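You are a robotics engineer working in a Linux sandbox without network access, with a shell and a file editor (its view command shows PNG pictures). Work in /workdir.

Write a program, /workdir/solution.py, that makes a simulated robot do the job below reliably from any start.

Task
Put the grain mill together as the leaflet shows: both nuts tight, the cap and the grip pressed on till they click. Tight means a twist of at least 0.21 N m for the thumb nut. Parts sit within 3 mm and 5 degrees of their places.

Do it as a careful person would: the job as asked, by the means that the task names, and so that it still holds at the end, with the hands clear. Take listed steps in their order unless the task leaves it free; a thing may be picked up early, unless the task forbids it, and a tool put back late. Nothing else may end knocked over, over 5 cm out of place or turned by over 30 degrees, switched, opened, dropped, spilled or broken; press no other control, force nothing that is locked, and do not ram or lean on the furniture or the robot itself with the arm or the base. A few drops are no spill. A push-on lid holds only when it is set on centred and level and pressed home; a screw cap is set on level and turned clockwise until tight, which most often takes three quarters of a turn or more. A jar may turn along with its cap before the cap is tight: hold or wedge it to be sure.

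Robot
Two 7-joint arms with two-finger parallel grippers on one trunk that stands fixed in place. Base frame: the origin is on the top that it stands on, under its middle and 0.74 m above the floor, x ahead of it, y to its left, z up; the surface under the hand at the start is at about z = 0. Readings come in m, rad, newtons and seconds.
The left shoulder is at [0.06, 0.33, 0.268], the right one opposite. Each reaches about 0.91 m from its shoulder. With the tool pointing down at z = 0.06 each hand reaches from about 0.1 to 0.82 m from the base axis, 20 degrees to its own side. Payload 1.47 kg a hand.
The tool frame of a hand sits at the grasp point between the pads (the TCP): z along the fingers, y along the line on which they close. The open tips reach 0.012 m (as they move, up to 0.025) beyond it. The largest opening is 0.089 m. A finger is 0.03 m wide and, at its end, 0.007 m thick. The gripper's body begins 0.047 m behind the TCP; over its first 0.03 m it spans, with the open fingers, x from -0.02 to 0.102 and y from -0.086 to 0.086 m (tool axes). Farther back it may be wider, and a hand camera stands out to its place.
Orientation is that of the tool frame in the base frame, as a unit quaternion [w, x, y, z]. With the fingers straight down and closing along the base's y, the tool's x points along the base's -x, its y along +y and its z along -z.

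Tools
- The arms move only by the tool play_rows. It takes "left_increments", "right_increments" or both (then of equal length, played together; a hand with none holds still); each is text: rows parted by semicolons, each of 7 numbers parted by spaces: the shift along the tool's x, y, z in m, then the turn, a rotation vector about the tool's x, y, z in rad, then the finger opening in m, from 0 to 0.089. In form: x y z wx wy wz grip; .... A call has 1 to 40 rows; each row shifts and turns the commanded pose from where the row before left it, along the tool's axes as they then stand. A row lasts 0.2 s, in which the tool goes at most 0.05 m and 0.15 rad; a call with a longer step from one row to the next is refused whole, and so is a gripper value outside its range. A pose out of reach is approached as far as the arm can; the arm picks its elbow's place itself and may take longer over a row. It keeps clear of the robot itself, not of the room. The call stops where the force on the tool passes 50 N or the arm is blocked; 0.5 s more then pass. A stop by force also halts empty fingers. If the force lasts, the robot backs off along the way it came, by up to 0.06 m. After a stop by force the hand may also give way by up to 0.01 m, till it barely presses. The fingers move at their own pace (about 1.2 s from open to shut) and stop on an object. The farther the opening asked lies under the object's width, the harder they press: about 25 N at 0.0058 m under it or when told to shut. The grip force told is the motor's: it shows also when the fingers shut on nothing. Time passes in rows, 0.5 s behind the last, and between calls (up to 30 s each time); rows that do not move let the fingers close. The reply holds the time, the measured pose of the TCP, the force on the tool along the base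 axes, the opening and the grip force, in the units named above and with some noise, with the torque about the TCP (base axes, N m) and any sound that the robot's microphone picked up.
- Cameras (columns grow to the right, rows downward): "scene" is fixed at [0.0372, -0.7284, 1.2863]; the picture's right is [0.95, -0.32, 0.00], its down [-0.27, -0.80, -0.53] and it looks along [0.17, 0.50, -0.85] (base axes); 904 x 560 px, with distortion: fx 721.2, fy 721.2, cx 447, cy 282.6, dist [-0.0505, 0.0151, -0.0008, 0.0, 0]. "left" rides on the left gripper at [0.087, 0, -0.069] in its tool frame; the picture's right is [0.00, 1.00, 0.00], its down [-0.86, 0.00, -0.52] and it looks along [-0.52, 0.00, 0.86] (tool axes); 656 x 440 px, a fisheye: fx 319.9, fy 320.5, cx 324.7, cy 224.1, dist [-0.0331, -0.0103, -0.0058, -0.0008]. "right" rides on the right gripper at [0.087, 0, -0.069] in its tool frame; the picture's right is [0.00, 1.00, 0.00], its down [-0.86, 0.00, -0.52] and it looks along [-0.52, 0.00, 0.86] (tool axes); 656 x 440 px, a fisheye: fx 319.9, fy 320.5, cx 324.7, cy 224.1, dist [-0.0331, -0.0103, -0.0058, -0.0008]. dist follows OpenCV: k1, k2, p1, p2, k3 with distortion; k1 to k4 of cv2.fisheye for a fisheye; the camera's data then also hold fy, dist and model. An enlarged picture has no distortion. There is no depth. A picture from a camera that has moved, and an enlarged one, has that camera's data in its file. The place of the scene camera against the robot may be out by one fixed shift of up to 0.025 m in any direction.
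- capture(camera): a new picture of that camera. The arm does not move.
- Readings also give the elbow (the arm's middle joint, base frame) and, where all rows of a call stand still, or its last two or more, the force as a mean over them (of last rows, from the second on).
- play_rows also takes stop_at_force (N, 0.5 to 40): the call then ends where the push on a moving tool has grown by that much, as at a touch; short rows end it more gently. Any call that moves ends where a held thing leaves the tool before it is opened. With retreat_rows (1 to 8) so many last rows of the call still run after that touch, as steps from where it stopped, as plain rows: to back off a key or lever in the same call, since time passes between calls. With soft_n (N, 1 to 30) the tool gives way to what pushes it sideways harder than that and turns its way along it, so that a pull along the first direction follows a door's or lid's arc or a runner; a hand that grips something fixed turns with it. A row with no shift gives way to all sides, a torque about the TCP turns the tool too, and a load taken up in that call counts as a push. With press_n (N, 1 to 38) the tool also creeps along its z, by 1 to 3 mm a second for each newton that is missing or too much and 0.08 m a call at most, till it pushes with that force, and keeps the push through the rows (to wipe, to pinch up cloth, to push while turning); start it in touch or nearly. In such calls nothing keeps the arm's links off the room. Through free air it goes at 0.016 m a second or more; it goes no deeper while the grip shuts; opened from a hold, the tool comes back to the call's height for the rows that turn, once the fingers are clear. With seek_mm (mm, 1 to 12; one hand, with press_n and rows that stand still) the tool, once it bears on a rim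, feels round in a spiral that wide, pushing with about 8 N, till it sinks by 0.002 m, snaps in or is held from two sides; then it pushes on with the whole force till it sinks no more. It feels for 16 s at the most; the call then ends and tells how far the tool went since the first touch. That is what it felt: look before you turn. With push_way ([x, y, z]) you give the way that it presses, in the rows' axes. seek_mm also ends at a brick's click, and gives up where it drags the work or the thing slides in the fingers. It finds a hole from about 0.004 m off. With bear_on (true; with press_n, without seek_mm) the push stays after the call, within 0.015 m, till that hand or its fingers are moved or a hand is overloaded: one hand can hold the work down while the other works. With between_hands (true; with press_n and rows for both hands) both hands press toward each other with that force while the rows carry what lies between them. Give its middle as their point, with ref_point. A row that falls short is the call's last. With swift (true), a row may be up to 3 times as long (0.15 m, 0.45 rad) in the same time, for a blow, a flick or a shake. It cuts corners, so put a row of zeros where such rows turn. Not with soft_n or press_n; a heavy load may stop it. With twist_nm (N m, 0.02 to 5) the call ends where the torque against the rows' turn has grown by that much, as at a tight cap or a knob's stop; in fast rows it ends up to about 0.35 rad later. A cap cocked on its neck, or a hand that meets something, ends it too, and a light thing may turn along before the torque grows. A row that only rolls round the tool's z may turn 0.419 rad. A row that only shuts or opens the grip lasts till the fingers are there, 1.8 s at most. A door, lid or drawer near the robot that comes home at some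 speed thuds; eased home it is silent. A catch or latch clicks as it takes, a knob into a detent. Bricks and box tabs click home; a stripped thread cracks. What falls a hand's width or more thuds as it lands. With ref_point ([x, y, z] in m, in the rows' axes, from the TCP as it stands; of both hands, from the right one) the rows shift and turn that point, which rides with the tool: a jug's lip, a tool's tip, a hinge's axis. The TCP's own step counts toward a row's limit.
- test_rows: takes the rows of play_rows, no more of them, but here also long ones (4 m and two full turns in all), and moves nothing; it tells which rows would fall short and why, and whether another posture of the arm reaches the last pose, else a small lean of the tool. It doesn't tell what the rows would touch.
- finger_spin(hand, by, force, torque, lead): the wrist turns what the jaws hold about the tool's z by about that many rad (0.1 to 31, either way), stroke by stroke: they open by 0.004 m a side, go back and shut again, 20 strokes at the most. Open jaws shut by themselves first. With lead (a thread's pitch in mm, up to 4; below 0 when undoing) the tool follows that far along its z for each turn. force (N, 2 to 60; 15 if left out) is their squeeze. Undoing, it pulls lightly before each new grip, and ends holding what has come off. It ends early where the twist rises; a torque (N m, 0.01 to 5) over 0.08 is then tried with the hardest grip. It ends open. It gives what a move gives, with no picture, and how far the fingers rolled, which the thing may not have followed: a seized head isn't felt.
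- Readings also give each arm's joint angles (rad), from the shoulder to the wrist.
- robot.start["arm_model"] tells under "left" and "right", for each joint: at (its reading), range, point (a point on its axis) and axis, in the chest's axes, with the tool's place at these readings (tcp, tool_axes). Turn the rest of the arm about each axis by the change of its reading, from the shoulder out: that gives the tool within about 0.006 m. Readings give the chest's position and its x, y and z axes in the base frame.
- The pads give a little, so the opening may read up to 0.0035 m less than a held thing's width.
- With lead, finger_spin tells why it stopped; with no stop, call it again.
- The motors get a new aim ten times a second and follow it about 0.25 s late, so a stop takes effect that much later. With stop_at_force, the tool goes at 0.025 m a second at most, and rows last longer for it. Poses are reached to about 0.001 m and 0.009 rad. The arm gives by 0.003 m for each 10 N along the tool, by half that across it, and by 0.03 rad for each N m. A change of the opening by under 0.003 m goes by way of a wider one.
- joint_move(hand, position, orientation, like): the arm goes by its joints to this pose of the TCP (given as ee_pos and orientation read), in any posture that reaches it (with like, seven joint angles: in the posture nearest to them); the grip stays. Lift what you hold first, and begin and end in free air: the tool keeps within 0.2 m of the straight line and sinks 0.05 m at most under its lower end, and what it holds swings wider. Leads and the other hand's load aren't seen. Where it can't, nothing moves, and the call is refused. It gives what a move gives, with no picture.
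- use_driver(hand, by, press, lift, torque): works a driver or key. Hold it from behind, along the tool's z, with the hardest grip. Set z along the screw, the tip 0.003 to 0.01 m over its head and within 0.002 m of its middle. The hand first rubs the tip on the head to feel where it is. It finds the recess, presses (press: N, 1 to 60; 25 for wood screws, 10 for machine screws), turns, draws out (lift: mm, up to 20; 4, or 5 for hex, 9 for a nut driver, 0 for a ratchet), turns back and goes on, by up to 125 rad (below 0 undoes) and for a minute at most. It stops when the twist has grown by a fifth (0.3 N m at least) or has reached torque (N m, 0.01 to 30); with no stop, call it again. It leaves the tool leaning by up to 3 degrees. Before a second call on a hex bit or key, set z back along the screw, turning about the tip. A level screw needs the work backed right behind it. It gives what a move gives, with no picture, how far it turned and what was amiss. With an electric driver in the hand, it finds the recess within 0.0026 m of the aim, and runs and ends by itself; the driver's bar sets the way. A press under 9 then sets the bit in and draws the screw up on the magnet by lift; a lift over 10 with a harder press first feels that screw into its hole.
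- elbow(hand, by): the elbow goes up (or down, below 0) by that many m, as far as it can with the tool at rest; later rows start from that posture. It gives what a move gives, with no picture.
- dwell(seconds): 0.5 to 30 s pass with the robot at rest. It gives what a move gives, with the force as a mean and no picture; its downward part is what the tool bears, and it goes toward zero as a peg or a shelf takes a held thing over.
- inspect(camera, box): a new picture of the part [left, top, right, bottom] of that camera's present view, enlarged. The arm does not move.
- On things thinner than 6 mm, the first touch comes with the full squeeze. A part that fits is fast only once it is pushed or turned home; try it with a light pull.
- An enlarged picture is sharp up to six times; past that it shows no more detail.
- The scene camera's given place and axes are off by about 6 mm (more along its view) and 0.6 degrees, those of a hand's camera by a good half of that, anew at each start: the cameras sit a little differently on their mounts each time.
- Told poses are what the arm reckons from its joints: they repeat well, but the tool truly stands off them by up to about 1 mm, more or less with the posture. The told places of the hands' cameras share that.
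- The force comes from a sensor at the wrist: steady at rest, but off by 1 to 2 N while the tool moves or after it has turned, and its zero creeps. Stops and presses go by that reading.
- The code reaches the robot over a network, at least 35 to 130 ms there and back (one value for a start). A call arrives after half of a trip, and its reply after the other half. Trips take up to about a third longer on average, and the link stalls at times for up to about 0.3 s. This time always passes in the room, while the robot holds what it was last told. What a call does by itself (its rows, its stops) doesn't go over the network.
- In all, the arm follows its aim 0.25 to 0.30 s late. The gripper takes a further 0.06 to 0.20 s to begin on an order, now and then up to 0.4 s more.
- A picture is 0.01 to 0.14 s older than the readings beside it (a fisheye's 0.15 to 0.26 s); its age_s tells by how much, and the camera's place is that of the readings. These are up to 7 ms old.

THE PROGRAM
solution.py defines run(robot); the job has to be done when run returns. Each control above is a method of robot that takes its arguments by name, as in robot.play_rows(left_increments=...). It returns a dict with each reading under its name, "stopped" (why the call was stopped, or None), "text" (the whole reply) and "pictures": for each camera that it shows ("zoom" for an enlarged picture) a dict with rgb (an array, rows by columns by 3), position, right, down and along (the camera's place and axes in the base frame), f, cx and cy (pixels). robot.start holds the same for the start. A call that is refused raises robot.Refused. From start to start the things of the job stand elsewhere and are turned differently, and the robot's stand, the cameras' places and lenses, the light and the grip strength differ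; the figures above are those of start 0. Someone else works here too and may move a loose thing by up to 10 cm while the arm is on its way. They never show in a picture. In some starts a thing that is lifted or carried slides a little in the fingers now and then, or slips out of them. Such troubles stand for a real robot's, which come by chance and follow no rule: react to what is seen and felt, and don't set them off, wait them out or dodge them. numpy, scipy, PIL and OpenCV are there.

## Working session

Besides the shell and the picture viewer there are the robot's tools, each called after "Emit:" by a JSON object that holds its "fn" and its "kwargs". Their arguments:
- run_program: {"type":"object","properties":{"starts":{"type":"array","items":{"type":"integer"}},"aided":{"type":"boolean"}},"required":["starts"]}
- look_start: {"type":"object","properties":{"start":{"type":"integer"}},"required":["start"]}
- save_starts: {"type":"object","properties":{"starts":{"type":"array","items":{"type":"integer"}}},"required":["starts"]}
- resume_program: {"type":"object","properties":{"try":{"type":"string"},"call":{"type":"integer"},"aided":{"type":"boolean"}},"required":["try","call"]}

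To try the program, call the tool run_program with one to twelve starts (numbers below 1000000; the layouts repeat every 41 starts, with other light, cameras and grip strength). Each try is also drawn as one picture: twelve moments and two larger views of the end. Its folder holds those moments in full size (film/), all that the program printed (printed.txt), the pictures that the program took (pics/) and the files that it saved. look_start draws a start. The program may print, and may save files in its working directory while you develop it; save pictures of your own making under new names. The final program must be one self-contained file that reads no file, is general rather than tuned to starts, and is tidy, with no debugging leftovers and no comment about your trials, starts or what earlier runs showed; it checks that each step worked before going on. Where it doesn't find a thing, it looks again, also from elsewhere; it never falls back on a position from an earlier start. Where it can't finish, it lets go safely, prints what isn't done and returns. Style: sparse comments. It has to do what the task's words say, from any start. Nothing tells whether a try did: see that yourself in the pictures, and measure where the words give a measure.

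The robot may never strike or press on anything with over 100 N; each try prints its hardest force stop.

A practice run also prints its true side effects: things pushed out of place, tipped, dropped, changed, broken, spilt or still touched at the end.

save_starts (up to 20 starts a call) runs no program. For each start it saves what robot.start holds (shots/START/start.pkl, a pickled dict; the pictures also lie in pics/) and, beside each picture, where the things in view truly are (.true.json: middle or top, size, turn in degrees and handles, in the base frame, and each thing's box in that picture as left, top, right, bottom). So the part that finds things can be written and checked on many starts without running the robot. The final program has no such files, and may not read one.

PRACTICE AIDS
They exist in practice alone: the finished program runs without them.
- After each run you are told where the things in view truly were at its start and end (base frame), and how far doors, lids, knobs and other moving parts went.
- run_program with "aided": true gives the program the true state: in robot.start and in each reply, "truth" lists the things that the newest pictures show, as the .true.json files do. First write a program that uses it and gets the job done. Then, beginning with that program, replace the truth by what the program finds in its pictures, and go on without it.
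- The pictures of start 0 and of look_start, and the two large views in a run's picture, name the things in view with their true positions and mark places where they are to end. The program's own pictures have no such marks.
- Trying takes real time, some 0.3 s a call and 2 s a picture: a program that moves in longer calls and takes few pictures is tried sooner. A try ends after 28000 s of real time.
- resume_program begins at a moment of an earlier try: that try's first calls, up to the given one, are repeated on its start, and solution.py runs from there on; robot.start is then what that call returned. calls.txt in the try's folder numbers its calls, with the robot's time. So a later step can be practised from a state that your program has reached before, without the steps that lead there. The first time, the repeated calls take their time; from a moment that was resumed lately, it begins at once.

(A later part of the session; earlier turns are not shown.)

```bash
cd /workdir && ls -la . src dev runs && cat src/a_math.py src/b_shape.py
```

```text
.:
total 48
drwxr-xr-x  9 agent agent 4096 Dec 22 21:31 .
drwxr-xr-x 22 root  root  4096 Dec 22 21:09 ..
drwxr-xr-x  2 agent agent 4096 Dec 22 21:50 dev
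drwxr-xr-x  2 agent agent 4096 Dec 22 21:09 pics
drwxr-xr-x  7 agent agent 4096 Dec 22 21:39 runs
drwxr-xr-x 22 agent agent 4096 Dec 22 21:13 shots
-rw-r--r--  1 agent agent 9067 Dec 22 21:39 solution.py
drwxr-xr-x  2 agent agent 4096 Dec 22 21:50 src
drwxr-xr-x  3 agent agent 4096 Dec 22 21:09 start0
drwxr-xr-x  2 agent agent 4096 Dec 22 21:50 tmp

dev:
total 32
drwxr-xr-x 2 agent agent 4096 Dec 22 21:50 .
drwxr-xr-x 9 agent agent 4096 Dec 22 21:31 ..
-rw-r--r-- 1 agent agent  347 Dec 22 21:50 env.py
-rw-r--r-- 1 agent agent 3170 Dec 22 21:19 lib0.py
-rw-r--r-- 1 agent agent 3081 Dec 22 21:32 lib1.py
-rw-r--r-- 1 agent agent 5298 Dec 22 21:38 measure.py
-rw-r--r-- 1 agent agent  722 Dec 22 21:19 mont.py

runs:
total 28
drwxr-xr-x 7 agent agent 4096 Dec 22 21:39 .
drwxr-xr-x 9 agent agent 4096 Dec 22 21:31 ..
drwxr-xr-x 4 agent agent 4096 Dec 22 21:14 002_start0
drwxr-xr-x 4 agent agent 4096 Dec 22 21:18 003_start0
drwxr-xr-x 4 agent agent 4096 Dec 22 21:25 004_start0
drwxr-xr-x 4 agent agent 4096 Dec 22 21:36 005_start0
drwxr-xr-x 4 agent agent 4096 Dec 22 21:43 006_start0

src:
total 56
drwxr-xr-x 2 agent agent  4096 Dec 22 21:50 .
drwxr-xr-x 9 agent agent  4096 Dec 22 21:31 ..
-rw-r--r-- 1 agent agent  1142 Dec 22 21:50 a_math.py
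-rw-r--r-- 1 agent agent  4110 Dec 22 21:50 b_shape.py
-rw-r--r-- 1 agent agent 11313 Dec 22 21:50 c_parts.py
-rw-r--r-- 1 agent agent  9003 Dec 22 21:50 d_vision.py
-rw-r--r-- 1 agent agent  3072 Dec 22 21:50 e_kin.py
-rw-r--r-- 1 agent agent  5319 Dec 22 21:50 f_arm.py
"""Puts the grain mill together. Lengths are in mm, angles in degrees, poses are 4 x 4 matrices."""
import functools
import itertools
import time
from dataclasses import dataclass

import cv2
import numpy as np
from scipy.spatial import ConvexHull
from scipy.spatial.transform import Rotation

norm = np.linalg.norm
inv = np.linalg.inv


class Trouble(Exception):
    """A step did not work."""


def shift(x=0.0, y=0.0, z=0.0):
    T = np.eye(4)
    T[:3, 3] = x, y, z
    return T


def turn(x=0.0, y=0.0, z=0.0):
    T = np.eye(4)
    T[:3, :3] = cv2.Rodrigues(np.radians([x, y, z]))[0]
    return T


def twist(v):
    return shift(*v[:3]) @ turn(*v[3:])


def rotvec(T):
    return Rotation.from_matrix(T[:3, :3]).as_rotvec(degrees=True)


def apply(T, points):
    return np.asarray(points, float) @ T[:3, :3].T + T[:3, 3]


def heading(T):
    return np.degrees(np.arctan2(T[1, 0], T[0, 0]))


def lean(T):
    return np.degrees(np.arccos(np.clip(T[2, 2], -1, 1)))


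def wrap(angle, period=360.0):
    return (angle + period / 2) % period - period / 2


def unit(v):
    return v / np.maximum(norm(v, axis=-1, keepdims=True), 1e-12)


# ---------------------------------------------------------------- shapes

def ring(r, z, x=0.0, y=0.0, n=16):
    a = (np.arange(n) + 0.5) * 2 * np.pi / n
    return np.c_[x + r * np.cos(a), y + r * np.sin(a), np.full(n, z)]


def corners(xs, ys, zs):
    return np.array(list(itertools.product(xs, ys, zs)), float)


class Shape:
    """The edges by which a thing is seen, and the convex solids that it fills."""

    def __init__(self):
        self.points, self.tangents = np.zeros((0, 3)), np.zeros((0, 3))
        self.flanks = np.zeros((0, 5))
        self.solids, self.facets, self.hull = [], [], np.zeros((0, 3))

    def edge(self, points, tangents):
        self.points = np.vstack([self.points, points])
        self.tangents = np.vstack([self.tangents, unit(np.broadcast_to(tangents, points.shape))])
        return self

    def line(self, a, b, n=8):
        a, b = np.array(a, float), np.array(b, float)
        return self.edge(a + np.linspace(0.12, 0.88, n)[:, None] * (b - a), b - a)

    def circle(self, r, z, x=0.0, y=0.0, n=32):
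        return self.edge(ring(r, z, x, y, n), np.cross([0, 0, 1], ring(1, 0, n=n)))

    def frame(self, xs, ys, z, n=8):
        for x, y in zip(xs, ys):
            self.line((x, ys[0], z), (x, ys[1], z), n).line((xs[0], y, z), (xs[1], y, z), n)
        return self

    def solid(self, points):
        convex = ConvexHull(points)
        self.solids.append(np.unique(convex.equations.round(5), axis=0))
        self.facets.extend(points[convex.simplices])
        self.hull = np.vstack([self.hull, points])
        self.low, self.high = self.hull.min(0), self.hull.max(0)
        self.middle = (self.low + self.high) / 2
        self.radius = norm(self.hull - self.middle, axis=1).max()
        return self

    def box(self, xs, ys, zs, n=0):
        for x, y in itertools.product(xs, ys):
            self.line((x, y, zs[0]), (x, y, zs[1]), n)
        return self.solid(corners(xs, ys, zs))

    def drum(self, r, z0, z1, x=0.0, y=0.0, n=6, top=None):
        top = r if top is None else top
        rows = [(x, y, z0 + k * (z1 - z0), r + k * (top - r), (top - r) / (z1 - z0))
                for k in np.linspace(0.1, 0.9, n)]
        self.flanks = np.vstack([self.flanks, *rows])
        return self.solid(np.vstack([ring(r, z0, x, y), ring(top, z1, x, y)]))

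    def outline(self, eye):
        """Edge points and tangents, with the round flanks' outlines as seen from eye."""
        x, y, z, r, slope = self.flanks.T
        far = np.hypot(eye[0] - x, eye[1] - y)
        cosine = (r + slope * (eye[2] - z)) / np.maximum(far, 1e-6)
        seen = abs(cosine) < 0.9
        points, tangents = [self.points], [self.tangents]
        for side in (1, -1):
            a = np.arctan2(eye[1] - y, eye[0] - x) + side * np.arccos(cosine.clip(-1, 1))
            points.append(np.c_[x + r * np.cos(a), y + r * np.sin(a), z])
            tangents.append(unit(np.c_[slope * np.cos(a), slope * np.sin(a), np.ones(len(a))]))
        return np.vstack(points), np.vstack(tangents), np.r_[np.ones(len(self.points), bool), seen, seen]

    def hides(self, eye, points, slack=0.25):
        hidden = np.zeros(len(points), bool)
        for planes in self.solids:
            start = points @ planes[:, :3].T + planes[:, 3] + slack
            rate = (eye - points) @ planes[:, :3].T
            at = -start / np.where(abs(rate) < 1e-9, 1e-9, rate)
            hidden |= np.where(rate < 0, at, 0).max(1) < np.where(rate >= 0, at, 1).min(1)
        return hidden

    def distance(self, points):
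        return np.min([(points @ p[:, :3].T + p[:, 3]).max(1) for p in self.solids], axis=0)

    def cloud(self):
        """Points all over the surface."""
        points = []
        for facet in self.facets:
            n = int(norm(facet - np.roll(facet, 1, 0), axis=1).max() / 4) + 1
            i, j = np.triu_indices(n + 1)
            points.append(np.c_[i, j - i, n - j] / n @ facet)
        points = np.vstack(points)
        return np.vstack([self.hull, points[np.unique((points / 6).round(), axis=0, return_index=True)[1]]])
```

```bash
cd /workdir && cat src/c_parts.py
```

```text
# ---------------------------------------------------------------- the gripper

DOWN = np.diag([-1.0, 1.0, -1.0, 1.0])
MOUNT = shift(87, 0, -69) @ turn(y=-31.13) @ turn(z=90)
OPEN = 89.0


def hand_at(point, yaw=0.0, tilt=0.0):
    """Fingers down, the camera toward -x at yaw 0; tilt leans the hand to the camera's side."""
    return shift(*point) @ turn(z=yaw) @ DOWN @ turn(y=-tilt)


def tip_reach(opening):
    return np.sqrt(55 ** 2 - (opening / 2 - 9.5) ** 2) - 30.4


@functools.lru_cache(None)
def gripper(opening):
    """The gripper's solids in the tool frame."""
    pad, tip = opening / 2, tip_reach(opening)
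    knuckle = np.interp(opening, [0, 30, 89], [56, 67, 87])
    back = np.interp(opening, [0, 30, 89], [-36, -43, -67])
    cube = shift(92, 0, -83.5) @ turn(y=-31)
    blocks = [np.vstack([corners((-20, 30), (-50, 50), (-47,)), corners((-38, 38), (-44, 44), (-150,))]),
              corners((-58, -25), (-18, 18), (-122, -82)),
              apply(cube, corners((-13, 13), (-13, 13), (-13, 13))),
              apply(cube, corners((-70, -13), (-6, 6), (-9, 3)))]
    for mirror in np.array([(1, 1, 1), (1, -1, 1)]):
        blocks += [corners((-15.5, 15.5), (pad, pad + 7), (tip - 38, tip)) * mirror,
                   corners((-9, 9), (pad + 7, pad + 14), (tip - 40, tip - 10)) * mirror,
                   np.vstack([corners((-14, 14), (pad + 2, pad + 20), (tip - 39,)),
                              corners((-11, 11), (knuckle - 52, knuckle), (back + 4,))]) * mirror,
                   corners((-8, 8), (45, knuckle), (back - 20, back + 4)) * mirror]
    shape = Shape()
    for block in blocks:
        shape.solid(block)
    return shape


def clasp(width, tip, yaw=0.0, tilt=0.0, x=0.0, y=0.0, inset=9.0):
    """Tool pose for gripping round the upright line at x, y, the fingers' lowest corner at height tip."""
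    hand = hand_at((x, y, tip), yaw, tilt) @ shift(-15 * np.sign(tilt), 0, -tip_reach(width))
    return shift(*apply(turn(z=yaw), (-inset * np.sign(tilt), 0, 0))) @ hand


@dataclass(eq=False)
class Grasp:
    pose: np.ndarray
    width: float
    cost: float = 0.0

    @property
    def opening(self):
        return min(OPEN, round(self.width + 12))


# ---------------------------------------------------------------- the parts
# The mill's frame lies on the table under the spindle: x along the rods, y away from the drawer.

@dataclass(eq=False)
class Part:
    name: str
    shape: Shape
    face: float               # height of the face by which it is searched for
    colour: str
    probes: np.ndarray        # points that show that colour
    period: float = 0.0       # turn after which it looks the same; 0 if round
    grasps: list = ()         # with which it can be fitted
    holds: list = ()          # further ones, good for moving it to a better spot
    seat: np.ndarray = None   # its place in the mill's frame
    entry: float = 0.0        # height over the seat at which it first meets its mate
    rise: float = 30.0        # straight lift that frees it from where it lies
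    pose: np.ndarray = None
    fitted: bool = False

    @property
    def turns(self):
        return [turn(z=a) for a in np.arange(0, 360, self.period or 15)]


def both(value):
    return -value, value


def sheet(xs, ys, z, n=6):
    return corners(np.linspace(*xs, n), np.linspace(*ys, n), (z,))


def leaning(width, tip, yaws=(0,), inset=6.0):
    return [Grasp(clasp(width, tip, yaw, tilt, inset=inset), width, abs(tilt) / 30)
            for yaw in yaws for tilt in (0, -25, 25, -40, 36)]


RODS = both(72)
DECK = 62
SPINDLE_TOP = 209


def make_mill():
    s = Shape().frame(both(94.8), both(65), DECK - 0.3, 16).box(both(95), both(65), (0, DECK - 0.3))
    s.circle(8.15, DECK).box(both(95), (-100, -65), (0, 8)).line((-42, -65, 48), (42, -65, 48))
    for side in both(1):
        s.drum(3.9, DECK, 187, 72 * side, n=12).circle(3.15, DECK, 22 * side, -23.4, 12)
        s.box(both(11), sorted((26.5 * side, 30 * side)), (DECK, DECK + 5))
        s.line((42 * side, -65, 8), (42 * side, -65, 48), 5)
    return Part('mill', s, DECK, 'wood', sheet(both(88), both(58), DECK, 8), 360)


def make_rack():
    s = Shape().frame(both(119.2), both(84.5), 8, 16).box(both(119.2), both(84.5), (0, 8))
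    s.frame((27.4, 42.5), (-70.8, -48), 26, 3).box((27, 43), (-71, -48), (8, 26))
    s.drum(3, 8, 24, -40.5, -59.3, n=0).drum(11, 8, 34, -85, n=0)
    for x in both(45):
        s.box((x - 5, x + 5), (41, 79), (8, 20))
    return Part('rack', s, 8, 'wood', sheet(both(110), (-76, 30), 8, 8), 360)


def make_drawer():
    s = Shape().frame(both(40), both(57.7), 36.3, 12).frame(both(35.7), both(53.1), 36.3, 10)
    s.frame(both(40), both(57.6), 0).box(both(40), both(57.6), (0, 36.3))
    s.frame(both(3.9), (-83.6, -57.7), 33.6, 4).box(both(3.9), (-83.6, -57), (13, 33.6))
    grasps = [Grasp(clasp(80, 12, yaw, y=-12), 80) for yaw in both(90)]
    grasps += [Grasp(clasp(4.5, 12, yaw, x=x, y=-12), 4.5, 2) for yaw in both(90) for x in both(37.8)]
    return Part('meal drawer', s, 36.3, 'wood', sheet(both(34), both(52), 34), 360, grasps, (),
                shift(0, -7, 8), rise=45)


def make_bush():
    s = Shape().circle(10.55, 24).circle(6.27, 24, n=24).circle(5.3, 23, n=24).circle(7.9, 0, n=24)
    s.drum(10.95, 12, 23).drum(7.92, 0, 12)
    return Part('bearing bush', s, 24, 'brass', np.vstack([ring(9, 22), ring(9, 14)]), 0,
                [Grasp(clasp(22, 13.5), 22)], leaning(22, 9), shift(z=50), 12)


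def make_bed():
    rim = ring(28.95, 18, n=48)
    curved = rim[abs(rim[:, 1]) < 25]
    s = Shape().circle(11.6, 18)
    for z in (0, 18):
        s.edge(curved - (0, 0, z), np.cross([0, 0, 1], curved))
        for y in both(26):
            s.line((-13, y, z), (13, y, z))
    for a, y in itertools.product(range(0, 360, 30), both(0.67)):
        s.line(*apply(turn(z=a) @ shift(18.66, 2.08, 18) @ turn(z=22), [(-5, y, 0), (5, y, 0)]), 2)
    rim[:, 1] = rim[:, 1].clip(-26, 26)
    s.solid(np.vstack([rim, rim - (0, 0, 18)]))
    yaws = range(45, 136, 15)
    grasps = [Grasp(clasp(58, 3, yaw), 58) for yaw in yaws]
    return Part('bed stone', s, 18, 'grey', ring(20, 18), 180, grasps,
                leaning(58, 2, yaws) + leaning(52, 2), shift(z=DECK), 12)


def make_spindle():
    s = Shape().circle(2.25, 159, n=12).drum(3, 150, 158).box(both(3.5), both(3.5), (121, 147), 8)
    s.drum(5, 74, 119, n=10).box(both(5), both(5), (31, 70), 10)
    s.circle(9.35, 30.4).drum(9.5, 24, 30.4, n=2).drum(5, 1, 24)
    grasps = [Grasp(clasp(7, 122.5, yaw), 7) for yaw in range(0, 360, 90)]
    return Part('spindle', s, 140, '', ring(2, 140), 360, grasps, (), shift(z=50), 24, 45)


def make_runner():
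    s = Shape().frame(both(5.28), both(5.28), 20, 6).circle(28.3, 20).circle(28.7, 0).drum(28.95, 0, 19)
    s.circle(29, 7).circle(29, 13)
    for x, y in ((17, 0), (0, 17), (-17, 0), (0, -17)):
        s.circle(3.45, 20, x, y, 8)
    yaws = range(0, 90, 10)
    grasps = [Grasp(clasp(58, 1.5, yaw, 35), 58) for yaw in yaws]
    return Part('runner stone', s, 20, 'wood', np.vstack([ring(24, 20), ring(11, 20)]), 90, grasps,
                leaning(58, 2, yaws), shift(z=80.5), SPINDLE_TOP - 80.5)


def make_worm():
    s = Shape().frame(both(5.25), both(5.25), 22).circle(10.95, 22).circle(11.4, 0).drum(11.9, 0, 21)
    yaws = range(0, 90, 10)
    grasps = [Grasp(clasp(23, 1.5, yaw, 33), 23) for yaw in yaws]
    return Part('feed worm', s, 22, 'red', np.vstack([ring(9, 21), ring(9, 10)]), 90, grasps,
                leaning(23, 2, yaws), shift(z=100.5), SPINDLE_TOP - 100.5)


def make_case():
    s = Shape().circle(32.85, 54).circle(37.9, 54).circle(38, 0).drum(37.9, 0, 54)
    for side in both(1):
        s.circle(4.65, 8, 72 * side, n=12).line((86 * side, -12, 8), (86 * side, 12, 8), 4)
        s.box(sorted((36 * side, 86 * side)), both(12), (0, 8))
        for y, z in itertools.product(both(12), (0, 8)):
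            s.line((36 * side, y, z), (86 * side, y, z), 6)
    grasps = [Grasp(clasp(76, 25, 90 + a, 30, inset=12), 76, abs(a) / 20) for a in (0, -7, 7, -14, 14)]
    probes = np.vstack([ring(35.5, 53), sheet((42, 64), both(7), 7, 3), sheet((-64, -42), both(7), 7, 3)])
    return Part('stone case', s, 54, 'green', probes, 180, grasps,
                leaning(76, 25, range(0, 180, 15), 12), shift(z=DECK), 188 - DECK, 40)


def make_hopper():
    s = Shape().circle(51.65, 44.2, n=48).circle(56.3, 44.2, n=48).circle(32.5, 0)
    s.drum(38, 6, 44.2, top=56.2, n=10).drum(32.5, 0, 6, n=2)
    wall = shift(54, 0, 44.2) @ turn(y=25.5)
    grasps = [Grasp(wall @ clasp(4, -24, yaw), 5) for yaw in both(90)]
    return Part('grain hopper', s, 44.2, 'wood', np.vstack([ring(52, 43), ring(40, 30)]), 0, grasps, (),
                shift(z=110), SPINDLE_TOP - 110, 50)


def make_pillar(x):
    s = Shape().circle(8.6, 90, n=24).circle(5.63, 90, n=16).circle(4.4, 88.7, n=16).circle(8.8, 0, n=24)
    s.drum(9, 0, 88.7, n=14)
    return Part('pillar', s, 90, '', ring(7, 90), 0, [Grasp(clasp(18, 70) @ shift(4), 18)], (),
                shift(x, 0, 70), 188 - 70, 45)


def make_bridge():
    s = Shape().frame(both(85.8), both(11.9), 12, 10).circle(5.63, 12, n=16).box(both(86), both(12), (0, 12))
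    for x, y in zip(RODS, both(11.9)):
        s.circle(4.55, 12, x, n=16).line((-86, y, 12), (86, y, 12), 14)
    grasps = [Grasp(clasp(24, -2, yaw), 24) for yaw in (0, 180)]
    return Part('bridge bar', s, 12, 'green', sheet(both(80), both(8), 11), 180, grasps, (),
                shift(z=160), SPINDLE_TOP - 160)


def make_nut(x):
    s = Shape().circle(13.4, 15).circle(5.06, 15, n=20).circle(4.35, 14.1, n=20).circle(14, 0)
    s.drum(14.1, 0, 14.1)
    return Part('thumb nut', s, 15, 'brass', np.vstack([ring(11, 14), ring(12, 5)]), 0,
                [Grasp(clasp(28, 2), 28)], leaning(28, 1.5, inset=4), shift(x, 0, 172), 16)


def make_crank():
    s = Shape().frame(both(3.75), both(3.75), 26, 5).circle(10.75, 26).circle(10.6, 0).drum(11, 0, 25.4)
    s.drum(4, 26, 43, 75).circle(3.15, 43.7, 75, n=12).box((0, 85.4), both(7.8), (18.5, 25.5))
    s.line((85.4, -7, 25.5), (85.4, 7, 25.5), 5)
    for y, z in itertools.product(both(7.8), (18.5, 25.5)):
        s.line((8, y, z), (85, y, z), 12)
    grasps = [Grasp(clasp(22, 8, yaw), 22) for yaw in (0, 180)]
    grasps += [Grasp(clasp(15.6, 15, yaw, x=28), 15.6, 1.5) for yaw in (0, 180)]
    holds = [Grasp(clasp(15.6, 10, yaw, tilt, x=28, inset=4), 15.6, 2) for yaw in (0, 180) for tilt in both(25)]
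    probes = np.vstack([sheet((12, 66), both(4), 25), ring(8, 25, n=8)])
    return Part('crank', s, 26, 'red', probes, 360, grasps, holds, shift(z=172), SPINDLE_TOP - 172)


def make_cap():
    s = Shape().circle(10.8, 14.7, n=48).circle(10.9, 0).drum(10.95, 0, 14.7)
    return Part('spindle cap', s, 14.7, 'black', ring(8, 12), 0, [Grasp(clasp(22, 2), 22)],
                leaning(22, 1.5, inset=4), shift(z=199), 10)


def make_grip():
    s = Shape().circle(11, 0).drum(11, 0, 17).drum(11, 17, 34, top=14.4).drum(14.4, 34, 41, top=13.8, n=3)
    s.drum(13.8, 41, 46.5, top=11, n=2).drum(11, 46.5, 49, top=4.5, n=2).circle(14.4, 34).circle(13.7, 41.5)
    return Part('crank grip', s, 38, 'wood', np.vstack([ring(10, 38), ring(4, 38, n=4)]), 0,
                [Grasp(clasp(28.5, 18), 28.5)], leaning(28.5, 14, inset=9), shift(75, 0, 198), 18)
```

```bash
cd /workdir && cat src/d_vision.py
```

```text
# ---------------------------------------------------------------- vision

def ramp(values, low, high):
    return np.clip((values - low) / (high - low), 0, 1)


class View:
    """A hand camera's picture, with the pose of the hand that took it."""

    def __init__(self, picture, arm):
        self.arm, self.tool, self.fingers = arm, arm.pose.copy(), gripper(round(arm.width))
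        self.lens = picture
        self.size = np.array(picture['rgb'].shape[1::-1])
        self.log = cv2.GaussianBlur(np.log(picture['rgb'].astype(np.float32) + 16), (0, 0), 0.8)
        self.grain = max(0.012, 1.5 * float(np.median(norm(self.log[2::4, ::4] - self.log[:-2:4, ::4], axis=2))))

    @property
    def camera(self):
        return self.tool @ self.arm.mount

    def pixels(self, points):
        return project(self.lens, apply(inv(self.camera), points))

    def edges(self, shape, pose, blockers=()):
        """The edge points and tangents of shape that this picture can show, in the shape's frame."""
        eye = self.camera[:3, 3]
        points, tangents, seen = shape.outline(apply(inv(pose), eye))
        world = apply(pose, points)
        uv = self.pixels(world)
        seen = seen & ((uv > 4) & (uv < self.size - 5)).all(1)
        for solid, place in ((shape, pose), (self.fingers, self.tool), *blockers):
            back = inv(place)
            seen &= ~solid.hides(apply(back, eye), apply(back, world), 0.25 if solid is not self.fingers else -0.3)
        return points[seen], tangents[seen]

    def steps(self, uv, normals, reach):
        """Offsets (px) and strengths of the changes of colour across each edge point."""
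        along = np.arange(-reach - 2, reach + 3)
        grid = uv[:, None] + along[:, None] * normals[:, None]
        side = normals[:, None, ::-1] * (1, -1)
        profile = np.mean([sample(self.log, grid + k * side) for k in (-3, -1.5, 0, 1.5, 3)], axis=0)
        slope = norm(profile[:, 2:] - profile[:, :-2], axis=2) / 2
        a, b, c = slope[:, :-2], slope[:, 1:-1], slope[:, 2:]
        peak = (b >= a) & (b > c)
        offsets = along[2:-2] + peak * 0.5 * (a - c) / np.minimum(a - 2 * b + c, -1e-9)
        return offsets, peak * b * b / (b * b + self.grain ** 2)

    def tint(self, colour, log):
        """How much each pixel has the named colour, 0 to 1."""
        red, green, blue = np.moveaxis(log - self.arm.cast, -1, 0)
        a, b = red - green, green - blue
        if colour == 'wood':
            return ramp(a, 0.06, 0.12) * ramp(b, 0.06, 0.12) * ramp(b - 2.2 * a, 0.2, 0.05)
        if colour == 'brass':
            return ramp(b - 1.5 * a, 0.03, 0.15) * ramp(a, -0.12, -0.04) * ramp(b, 0.08, 0.2)
        if colour == 'red':
            return ramp(a - 2 * abs(b), 0.1, 0.25)
        if colour == 'green':
            return ramp(-a, 0.08, 0.16)
        neutral = ramp(np.hypot(a, b), 0.25, 0.15)
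        if colour == 'black':
            return neutral * ramp(np.median(self.log[::8, ::8, 1]) - green, 0.05, 0.4)
        return neutral if colour == 'grey' else np.ones_like(a)

    def colour_match(self, part, pose):
        world, back = apply(pose, part.probes), inv(self.tool)
        world = world[~self.fingers.hides(self.arm.mount[:3, 3], apply(back, world))]
        return float(self.tint(part.colour, sample(self.log, self.pixels(world)[None])).mean()) if len(world) else 0.0


def project(lens, points):
    across = np.maximum(norm(points[..., :2], axis=-1, keepdims=True), 1e-9)
    angle = np.arctan2(across, points[..., 2:])
    if lens.get('model') == 'fisheye':
        bent = angle * np.polyval([*lens['dist'][::-1], 1], np.minimum(angle, 1.1) ** 2)
    else:
        bent = np.tan(np.minimum(angle, 1.5))
    return points[..., :2] * (bent / across) * (lens['f'], lens.get('fy', lens['f'])) + (lens['cx'], lens['cy'])


def sample(image, uv):
    return cv2.remap(image, uv.astype(np.float32), None, cv2.INTER_LINEAR, borderMode=cv2.BORDER_REPLICATE)


def search(view, part, poses, reach, cell, count=3):
    """Slides each of the poses over the table by up to reach; gives the best (score, pose) pairs."""
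    eye, centre = view.camera[:3, 3], apply(poses[0], (0, 0, part.face))
    wide = reach > 60
    margin = int(1.3 * norm(part.shape.hull[:, :2], axis=1).max() / cell) + 4 + (0 if wide else int(20 / cell))
    span = np.arange(-margin - int(reach / cell), margin + int(reach / cell) + 1) * cell
    plane = centre + np.stack(np.broadcast_arrays(span[None], span[:, None], 0), -1)
    coarse = cell * view.lens['f'] / norm(centre - eye)
    patch = sample(cv2.GaussianBlur(view.log, (0, 0), max(0.3, 0.35 * coarse)), view.pixels(plane))
    gy, gx = np.gradient(patch, axis=(0, 1))
    energy = (gx * gx + gy * gy).sum(2) + 0.06 ** 2
    field = np.dstack([(gx * gx - gy * gy).sum(2) / energy, 2 * (gx * gy).sum(2) / energy,
                       view.tint(part.colour, patch)]).astype(np.float32)

    def flatten(points):
        flat = points if wide else eye + (points - eye) * (centre[2] - eye[2]) / (points[:, 2:] - eye[2])
        return (flat - centre)[:, :2] / cell + margin

    best, which = -9.0, 0
    for index, pose in enumerate(poses):
        if wide:
            level = abs(part.shape.points[:, 2] - part.face) < 4.5
            points, tangents = part.shape.points[level], part.shape.tangents[level]
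            probes = part.probes[abs(part.probes[:, 2] - part.face) < 15]
        else:
            (points, tangents), probes = view.edges(part.shape, pose), part.probes
        at = flatten(apply(pose, points))
        tx, ty = unit(flatten(apply(pose, points + 0.1 * tangents)) - at).T
        kernel = np.zeros((2 * margin + 1, 2 * margin + 1, 3), np.float32)
        for where, values in ((at, np.c_[ty * ty - tx * tx, -2 * tx * ty, 0 * tx]),
                              (flatten(apply(pose, probes)), np.tile((0, 0, 1), (len(probes), 1)))):
            inside = (abs(where - margin) < margin).all(1)
            u, v = where[inside].round().astype(int).T
            np.add.at(kernel, (v, u), values[inside] * 0.5 / max(8, len(u)))
        score = cv2.matchTemplate(field, kernel, cv2.TM_CCORR)
        best, which = np.maximum(best, score), np.where(score > best, index, which)
    found = []
    for _ in range(count):
        v, u = np.unravel_index(best.argmax(), best.shape)
        found.append((float(best[v, u]), shift(span[u + margin], span[v + margin]) @ poses[which[v, u]]))
        cv2.circle(best, (int(u), int(v)), int((20 if wide else 3) / cell) + 1, -9.0, -1)
    return found


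def adjust(sights, model, spread, widths):
    """Least squares on edges. sights: (view, points, tangents); model(values) gives each sight's pose in
    its camera; spread: how far each value is expected to stray from 0; widths: search widths in mm.
    Gives the values and, for each sight, the share of its edges that were met."""
    values, spread = np.zeros(len(spread)), np.asarray(spread, float)
    free = np.flatnonzero(spread)
    for width in widths:
        poses = model(values)
        nudged = [model(values + 0.01 * np.eye(len(values))[i]) for i in free]
        H, g, shares = np.diag(spread[free] ** -2.0), -values[free] / spread[free] ** 2, []
        for k, (view, points, tangents) in enumerate(sights):
            local = apply(poses[k], points)
            uv = project(view.lens, local)
            normals = unit(project(view.lens, apply(poses[k], points + 0.1 * tangents)) - uv)[:, ::-1] * (1, -1)
            scale = view.lens['f'] / np.median(local[:, 2])
            sigma = max(width * scale, 1.0)
            offsets, strengths = view.steps(uv, normals, int(2.5 * sigma) + 1)
            weights = strengths * np.exp(-0.5 * (offsets / sigma) ** 2)
            error, weight = offsets[np.arange(len(uv)), weights.argmax(1)], weights.max(1)
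            J = np.array([((project(view.lens, apply(n[k], points)) - uv) * normals).sum(1) / 0.01 for n in nudged])
            trust = weight / max(sigma, 0.3 * scale) ** 2
            H, g = H + (J * trust) @ J.T, g + (J * trust) @ error
            shares.append(float(weight.mean()))
        values[free] += np.linalg.solve(H, g)
    return values, shares


def narrowing(width):
    return np.r_[np.geomspace(width, 0.2, 8), 0.2, 0.2]


def fit(views, shape, pose, spread, width=1.5, pivot=None, blockers=()):
    """Moves pose till the shape's edges meet the pictures'. spread counts in the frame pivot."""
    pivot = shift(*pose[:3, 3]) if pivot is None else pivot
    sights = [(view, *view.edges(shape, pose, blockers)) for view in views]
    sights = [sight for sight in sights if len(sight[1]) >= 10]
    if not sights:
        return 0.0, pose
    before, after = [inv(sight[0].camera) @ pivot for sight in sights], inv(pivot) @ pose
    values, shares = adjust(sights, lambda v: [b @ twist(v) @ after for b in before], spread, narrowing(width))
    return float(np.mean(shares)), pivot @ twist(values) @ after


def best_of(results):
    return max(results, key=lambda result: result[0])
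```

```bash
cd /workdir && cat src/e_kin.py src/f_arm.py dev/env.py dev/mont.py tmp/tr.py
```

```text
# ---------------------------------------------------------------- kinematics

class Chain:
    """An arm's joints. All methods work on batches."""

    def __init__(self, start, side):
        model = start['arm_model'][side]
        chest = shift(*np.multiply(start['chest position'], 1000))
        self.at = np.array(model['at'])
        self.low, self.high = np.array(model['range']).T
        self.axes = unit(np.array(model['axis']))
        self.points = apply(chest, np.multiply(model['point'], 1000))
        self.tool = chest @ shift(*np.multiply(model['tcp'], 1000))
        self.tool[:3, :3] = np.transpose(model['tool_axes'])
        self.skews = np.array([np.cross(np.eye(3), a) for a in self.axes])
        self.shoulder = self.points[0]

    def links(self, q):
        d = (np.atleast_2d(q) - self.at)[:, :, None, None]
        steps = np.tile(np.eye(4), (len(d), 7, 1, 1))
        steps[..., :3, :3] += np.sin(d) * self.skews + (1 - np.cos(d)) * (self.skews @ self.skews)
        steps[..., :3, 3] = self.points - (steps[..., :3, :3] @ self.points[:, :, None])[..., 0]
        for i in range(1, 7):
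            steps[:, i] = steps[:, i - 1] @ steps[:, i]
        return steps

    def forward(self, q):
        """The tool's pose, and each joint's point and axis."""
        links = self.links(q)
        points = (links[..., :3, :3] @ self.points[:, :, None])[..., 0] + links[..., :3, 3]
        return links[:, 6] @ self.tool, points, (links[..., :3, :3] @ self.axes[:, :, None])[..., 0]

    def solve(self, poses, q, rounds=25, keep_swivel=True):
        """Joint angles near q for the poses, and how far (rad) they are from a limit; -1 if out of reach."""
        q = np.array(q, float)
        for _ in range(rounds):
            tool, points, axes = self.forward(q)
            spin = Rotation.from_matrix(poses[:, :3, :3] @ tool[:, :3, :3].transpose(0, 2, 1)).as_rotvec()
            error = np.c_[(poses[:, :3, 3] - tool[:, :3, 3]) / 300, spin]
            J = np.concatenate([np.cross(axes, tool[:, None, :3, 3] - points) / 300, axes], 2)
            J[:, 2] *= not keep_swivel
            step = (J @ np.linalg.solve(J.transpose(0, 2, 1) @ J + 1e-3 * np.eye(6), error[..., None]))[..., 0]
            q += step / np.maximum(1, abs(step).max(1, keepdims=True) / 0.4)
            q[:, 3] = q[:, 3].clip(0.5, 3.4)
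        q[:, ::2] = wrap(q[:, ::2], 2 * np.pi)
        room = np.minimum(np.minimum(q - self.low, self.high - q).min(1), q[:, 3] - 0.6)
        return q, np.where(abs(error).max(1) < 2e-3, room, -1)

    def postures(self, poses, swivel):
        """Elbow-up solutions with the third joint set to swivel."""
        sign = np.sign(self.axes[0, 2])
        wrist = poses[:, :3, 3] - 247 * poses[:, :3, 2] - self.shoulder
        bearing = np.arctan2(wrist[:, 1], wrist[:, 0])
        q = np.tile([0, -0.1, 0, 2.1, 0, 1.1, 0], (len(poses), 1))
        q[:, 0], q[:, 2] = sign * bearing - swivel, swivel
        q[:, 6] = sign * (bearing - np.arctan2(poses[:, 1, 1], poses[:, 0, 1]) - np.pi / 2)
        return self.solve(poses, q)


# ---------------------------------------------------------------- the arms

class Lost(Trouble):
    """The part has left the fingers."""


# link, centre in the zero posture (from the right shoulder) and radius of the balls that fill an arm
LINK_BALLS = np.array([
    (0, 0, 0, 0, 56), (1, 0, 72, 0, 56), (1, 0, 72, 80, 55), (1, 0, 20, 150, 55), (2, 0, -10, 215, 54),
    (2, 10, -50, 265, 54), (2, 52, -72, 293, 52), (3, 52, 0, 293, 52), (3, 10, -72, 340, 50),
    (3, -25, -55, 390, 48), (3, -25, 0, 395, 50), (3, -25, 0, 465, 48), (4, -25, -30, 530, 38),
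    (4, -25, -58, 580, 36), (4, -25, -52, 635, 46), (5, -25, 10, 635, 50), (5, -101, 0, 625, 48),
    (5, -101, 0, 690, 45), (5, -101, 0, 725, 42)], float)
BALL_RADII = LINK_BALLS[:, 4]


class Arm:
    """One arm: its readings, its camera and its plain moves."""

    def __init__(self, robot, side):
        self.robot, self.side, self.sign = robot, side, 1 if side == 'left' else -1
        self.chain = Chain(robot.start, side)
        self.read(robot.start)
        self.aim, self.grip = self.pose.copy(), OPEN
        self.mount = MOUNT.copy()
        self.lens = robot.start['pictures'][side]
        self.set_cast(self.lens)
        self.load, self.hold = None, None
        self.ball_links = LINK_BALLS[:, 0].astype(int)
        zero = self.chain.links(np.zeros(7))[0]
        self.ball_centres = np.array([apply(inv(zero[link]), self.chain.shoulder + centre * (1, -self.sign, 1))
                                      for link, centre in zip(self.ball_links, LINK_BALLS[:, 1:4])])

    def balls(self, q):
        links = self.chain.links(q)[0, self.ball_links]
        return (links[:, :3, :3] @ self.ball_centres[:, :, None])[..., 0] + links[:, :3, 3]

    def read(self, reply):
        self.reply = reply
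        self.pose = shift(*np.multiply(reply[self.side + '_ee_pos'], 1000))
        self.pose[:3, :3] = Rotation.from_quat(np.roll(reply[self.side + '_orientation'], -1)).as_matrix()
        self.q = np.array(reply[self.side + '_joint angles'])
        self.width = 1000 * reply[self.side + '_grip_width']
        self.force = np.array(reply[self.side + '_contact_force'])

    def set_cast(self, picture):
        log = np.log(picture['rgb'][:240, 100:-100].reshape(-1, 3) + 16.0)
        log -= log.mean(1, keepdims=True)
        self.cast = np.zeros(3)
        for limit in (0.16, 0.08, 0.05):
            near = norm(log - self.cast, axis=1) < limit
            if near.any():
                self.cast = np.median(log[near], axis=0)

    def capture(self):
        time.sleep(0.2)
        return View(self.robot.capture(camera=self.side)['pictures'][self.side], self)

    def zoom(self, point, radius):
        local = apply(inv(self.pose @ self.mount), point)
        size = np.array(self.lens['rgb'].shape[1::-1])
        half = np.clip(self.lens['f'] * np.arctan2(radius, norm(local)), 40, size[0] / 2)
        half = np.minimum(half, size / 2)
        centre = project(self.lens, local).clip(half, size - half)
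        time.sleep(0.2)
        box = [int(v) for v in (*(centre - half), *(centre + half))]
        return View(self.robot.inspect(camera=self.side, box=box)['pictures']['zoom'], self)

    def play(self, poses, **options):
        """Plays one row to each pose. True if the call ran to its end."""
        rows = []
        for pose in poses:
            step = inv(self.aim) @ pose
            rows.append(' '.join(f'{v:.6f}' for v in (*step[:3, 3] / 1000, *np.radians(rotvec(step)), self.grip / 1000)))
            self.aim = pose
        self.read(self.robot.play_rows(**{self.side + '_increments': ';'.join(rows)}, **options))
        if self.reply['stopped'] or 'press_n' in options or 'soft_n' in options:
            self.aim = self.pose.copy()
        return not self.reply['stopped']

    def move(self, *goals, step=35.0, **options):
        """Straight moves through the goals. True if nothing stopped them."""
        poses = [self.aim]
        for goal, length in zip(goals, np.broadcast_to(step, len(goals))):
            poses += between(poses[-1], goal, length)
        return all(self.play(poses[i:i + 40], **options) for i in range(1, len(poses), 40))

        self.grip = float(np.clip(opening, 0, OPEN))
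        self.play([self.aim])

    def press(self, force, way=(0, 0, -1), rows=4, **options):
        way = [float(v) for v in self.aim[:3, :3].T @ way]
        self.play([self.aim] * rows, press_n=force, push_way=way, **options)

    def swing(self, pose, q):
        quaternion = np.roll(Rotation.from_matrix(pose[:3, :3]).as_quat(), 1)
        try:
            self.read(self.robot.joint_move(hand=self.side, position=(pose[:3, 3] / 1000).tolist(),
                                            orientation=quaternion.tolist(), like=q.tolist()))
        except self.robot.Refused:
            return False
        self.aim = self.pose.copy() if self.reply['stopped'] else pose
        return not self.reply['stopped']


def between(start, goal, step):
    """Poses along the straight way, at most step and 8 degrees apart."""
    way, spin = goal[:3, 3] - start[:3, 3], rotvec(inv(start) @ goal)
    n = int(max(1, np.ceil(norm(way) / step), np.ceil(norm(spin) / 8)))
    return [shift(*way * k) @ start @ turn(*spin * k) for k in np.arange(1, n + 1) / n]


import glob, pickle, sys, os, json
for _f in sorted(glob.glob('/workdir/src/*.py')): exec(compile(open(_f).read(),_f,'exec'))
np.set_printoptions(precision=2,suppress=True,linewidth=200)
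sys.path.insert(0,'/workdir/tmp'); from tr import truth
class FakeRobot:
    def __init__(s,n): s.start=pickle.load(open(f'/workdir/shots/{n}/start.pkl','rb'))
import sys, cv2, numpy as np, glob, os
# usage: mont.py out cols size rot files...
out,cols,size,rot=sys.argv[1],int(sys.argv[2]),int(sys.argv[3]),int(sys.argv[4])
ims=[]
for f in sys.argv[5:]:
    im=cv2.imread(f)
    if rot: im=im[::-1,::-1].copy()
    k=size/max(im.shape[:2]); im=cv2.resize(im,None,fx=k,fy=k,interpolation=cv2.INTER_AREA if k<1 else cv2.INTER_CUBIC)
    cv2.putText(im,os.path.basename(f)[:-4],(4,16),0,0.5,(0,255,255),1); ims.append(im)
H=max(i.shape[0] for i in ims); W=max(i.shape[1] for i in ims)
ims=[np.pad(i,((0,H-i.shape[0]),(0,W-i.shape[1]),(0,0))) for i in ims]
while len(ims)%cols: ims.append(ims[0]*0)
cv2.imwrite(out,np.vstack([np.hstack(ims[i:i+cols]) for i in range(0,len(ims),cols)]))
import json, glob, numpy as np
def truth(s):
    out=[]
    for f in glob.glob(f'/workdir/shots/{s}/pics/*.true.json'):
        for t in json.load(open(f))['things']:
            if not any(o['name']==t['name'] and o['centre']==t['centre'] for o in out): out.append(t)
    return out
if __name__=='__main__':
    import collections
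    D=collections.defaultdict(list)
    for s in range(20):
        T=truth(s)
        for t in T: D[t['name']].append((s,t))
        print(s,len(T),end='; ')
    print()
    for n,l in D.items():
        print(n,set(tuple(t['size']) for s,t in l),set(t['tilt'] for s,t in l),set(tuple(t['foot_top_z']) for s,t in l))
        print('   ',' '.join(f"{s}:({t['centre'][0]:.2f},{t['centre'][1]:.2f},{t['yaw']:.0f})" for s,t in l))
```

```bash
cd /workdir && ls start0/pics pics tmp shots/0 shots/0/pics runs/006_start0 runs/006_start0/film | head -220; cat shots/0/pics/*scene.true.json | head -60
```

```text
pics:

runs/006_start0:
calls.txt
film
film.png
pics
printed.txt
s_bed0.pkl
s_bed0.png
s_bed1.pkl
s_bed1.png
s_bridge0.pkl
s_bridge0.png
s_bridge1.pkl
s_bridge1.png
s_case0.pkl
s_case0.png
s_case1.pkl
s_case1.png
s_case2.pkl
s_case2.png
s_crank0.pkl
s_crank0.png
s_grip0.pkl
s_grip0.png
s_hopper0.pkl
s_hopper0.png
s_hopper1.pkl
s_hopper1.png
s_keys0.pkl
s_keys0.png
s_keys1.pkl
s_keys1.png
s_leaf0.pkl
s_leaf0.png
s_pillar0.pkl
s_pillar0.png
s_pillar1.pkl
s_pillar1.png
s_slot0.pkl
s_slot0.png
s_spindle0.pkl
s_spindle0.png
s_spindle1.pkl
s_spindle1.png
s_spindle2.pkl
s_spindle2.png
solution.py

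runs/006_start0/film:
00_0s.png
01_12s.png
02_23s.png
03_41s.png
04_55s.png
05_67s.png
06_81s.png
07_93s.png
08_105s.png
09_125s.png
10_144s.png
11_160s.png

shots/0:
pics
start.pkl

shots/0/pics:
000_left.json
000_left.png
000_left.true.json
000_right.json
000_right.png
000_right.true.json
000_scene.json
000_scene.png
000_scene.true.json

start0/pics:
000_left.json
000_left.png
000_right.json
000_right.png
000_scene.json
000_scene.png

tmp:
P.json
a.png
b.png
c.py
col.py
fit_bed.png
fit_bridge.png
fit_bush.png
fit_cap.png
fit_case.png
fit_crank.png
fit_drawer.png
fit_hopin.png
fit_hopper.png
fit_nut.png
fit_pillar.png
fit_rack.png
fit_runner.png
fit_spindle.png
fit_worm.png
m1.py
m2.py
m3.py
m4.py
ov.py
ov0.png
ov1.png
t1.py
tr.py
{"time_s": 0.0, "things": [{"name": "meal drawer", "centre": [0.659, 0.154, 0.019], "size": [0.081, 0.142, 0.037], "yaw": 140.0, "tilt": 0, "foot_top_z": [0.0, 0.037], "box": [559, 162, 598, 222]}, {"name": "bearing bush", "centre": [0.362, 0.209, 0.012], "size": [0.022, 0.022, 0.024], "yaw": 72.0, "tilt": 0, "foot_top_z": [0.0, 0.024], "box": [439, 199, 448, 212]}, {"name": "bed stone", "centre": [0.269, 0.247, 0.009], "size": [0.058, 0.052, 0.018], "yaw": -148.0, "tilt": 0, "foot_top_z": [0.0, 0.018], "box": [385, 192, 412, 218]}, {"name": "spindle", "centre": [0.405, -0.146, 0.09], "size": [0.019, 0.019, 0.159], "yaw": -96.0, "tilt": 0, "foot_top_z": [0.01, 0.169], "box": [517, 292, 530, 333]}, {"name": "runner stone", "centre": [0.475, 0.138, 0.01], "size": [0.057, 0.057, 0.02], "yaw": 87.0, "tilt": 0, "foot_top_z": [0.0, 0.02]}, {"name": "feed worm", "centre": [0.475, 0.007, 0.011], "size": [0.023, 0.023, 0.022], "yaw": -63.0, "tilt": 0, "foot_top_z": [0.0, 0.022]}, {"name": "stone case", "centre": [0.279, 0.468, 0.027], "size": [0.172, 0.076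, 0.054], "yaw": -35.0, "tilt": 0, "foot_top_z": [0.0, 0.054], "box": [340, 110, 411, 150]}, {"name": "grain hopper", "centre": [0.547, 0.46, 0.023], "size": [0.112, 0.112, 0.046], "yaw": 159.0, "tilt": 0, "foot_top_z": [0.0, 0.046], "box": [458, 85, 504, 123]}, {"name": "bridge bar", "centre": [0.455, -0.237, 0.026], "size": [0.172, 0.024, 0.012], "yaw": -96.0, "tilt": 0, "foot_top_z": [0.02, 0.032], "box": [544, 321, 585, 404]}, {"name": "pillar", "centre": [0.396, -0.23, 0.053], "size": [0.018, 0.018, 0.09], "yaw": -96.0, "tilt": 0, "foot_top_z": [0.008, 0.098], "box": [529, 347, 543, 376]}, {"name": "pillar", "centre": [0.388, -0.305, 0.053], "size": [0.018, 0.018, 0.09], "yaw": -96.0, "tilt": 0, "foot_top_z": [0.008, 0.098], "box": [539, 383, 555, 411]}, {"name": "crank", "centre": [0.203, -0.235, 0.015], "size": [0.097, 0.022, 0.044], "yaw": -20.0, "tilt": 14, "foot_top_z": [-0.018, 0.048]}, {"name": "thumb nut", "centre": [0.077, -0.045, 0.008], "size": [0.028, 0.028, 0.015], "yaw": -91.0, "tilt": 0, "foot_top_z": [0.0, 0.015], "box": [343, 333, 358, 347]}, {"name": "thumb nut", "centre": [0.103, -0.24, 0.008], "size": [0.028, 0.028, 0.015], "yaw": 94.0, "tilt": 0, "foot_top_z": [0.0, 0.015]}, {"name": "spindle cap", "centre": [0.388, -0.424, 0.008], "size": [0.022, 0.022, 0.016], "yaw": 113.0, "tilt": 0, "foot_top_z": [0.0, 0.016], "box": [563, 458, 577, 472]}, {"name": "crank grip", "centre": [0.531, -0.23, 0.025], "size": [0.029, 0.029, 0.049], "yaw": 146.0, "tilt": 0, "foot_top_z": [0.0, 0.049], "box": [589, 337, 606, 358]}]}
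```

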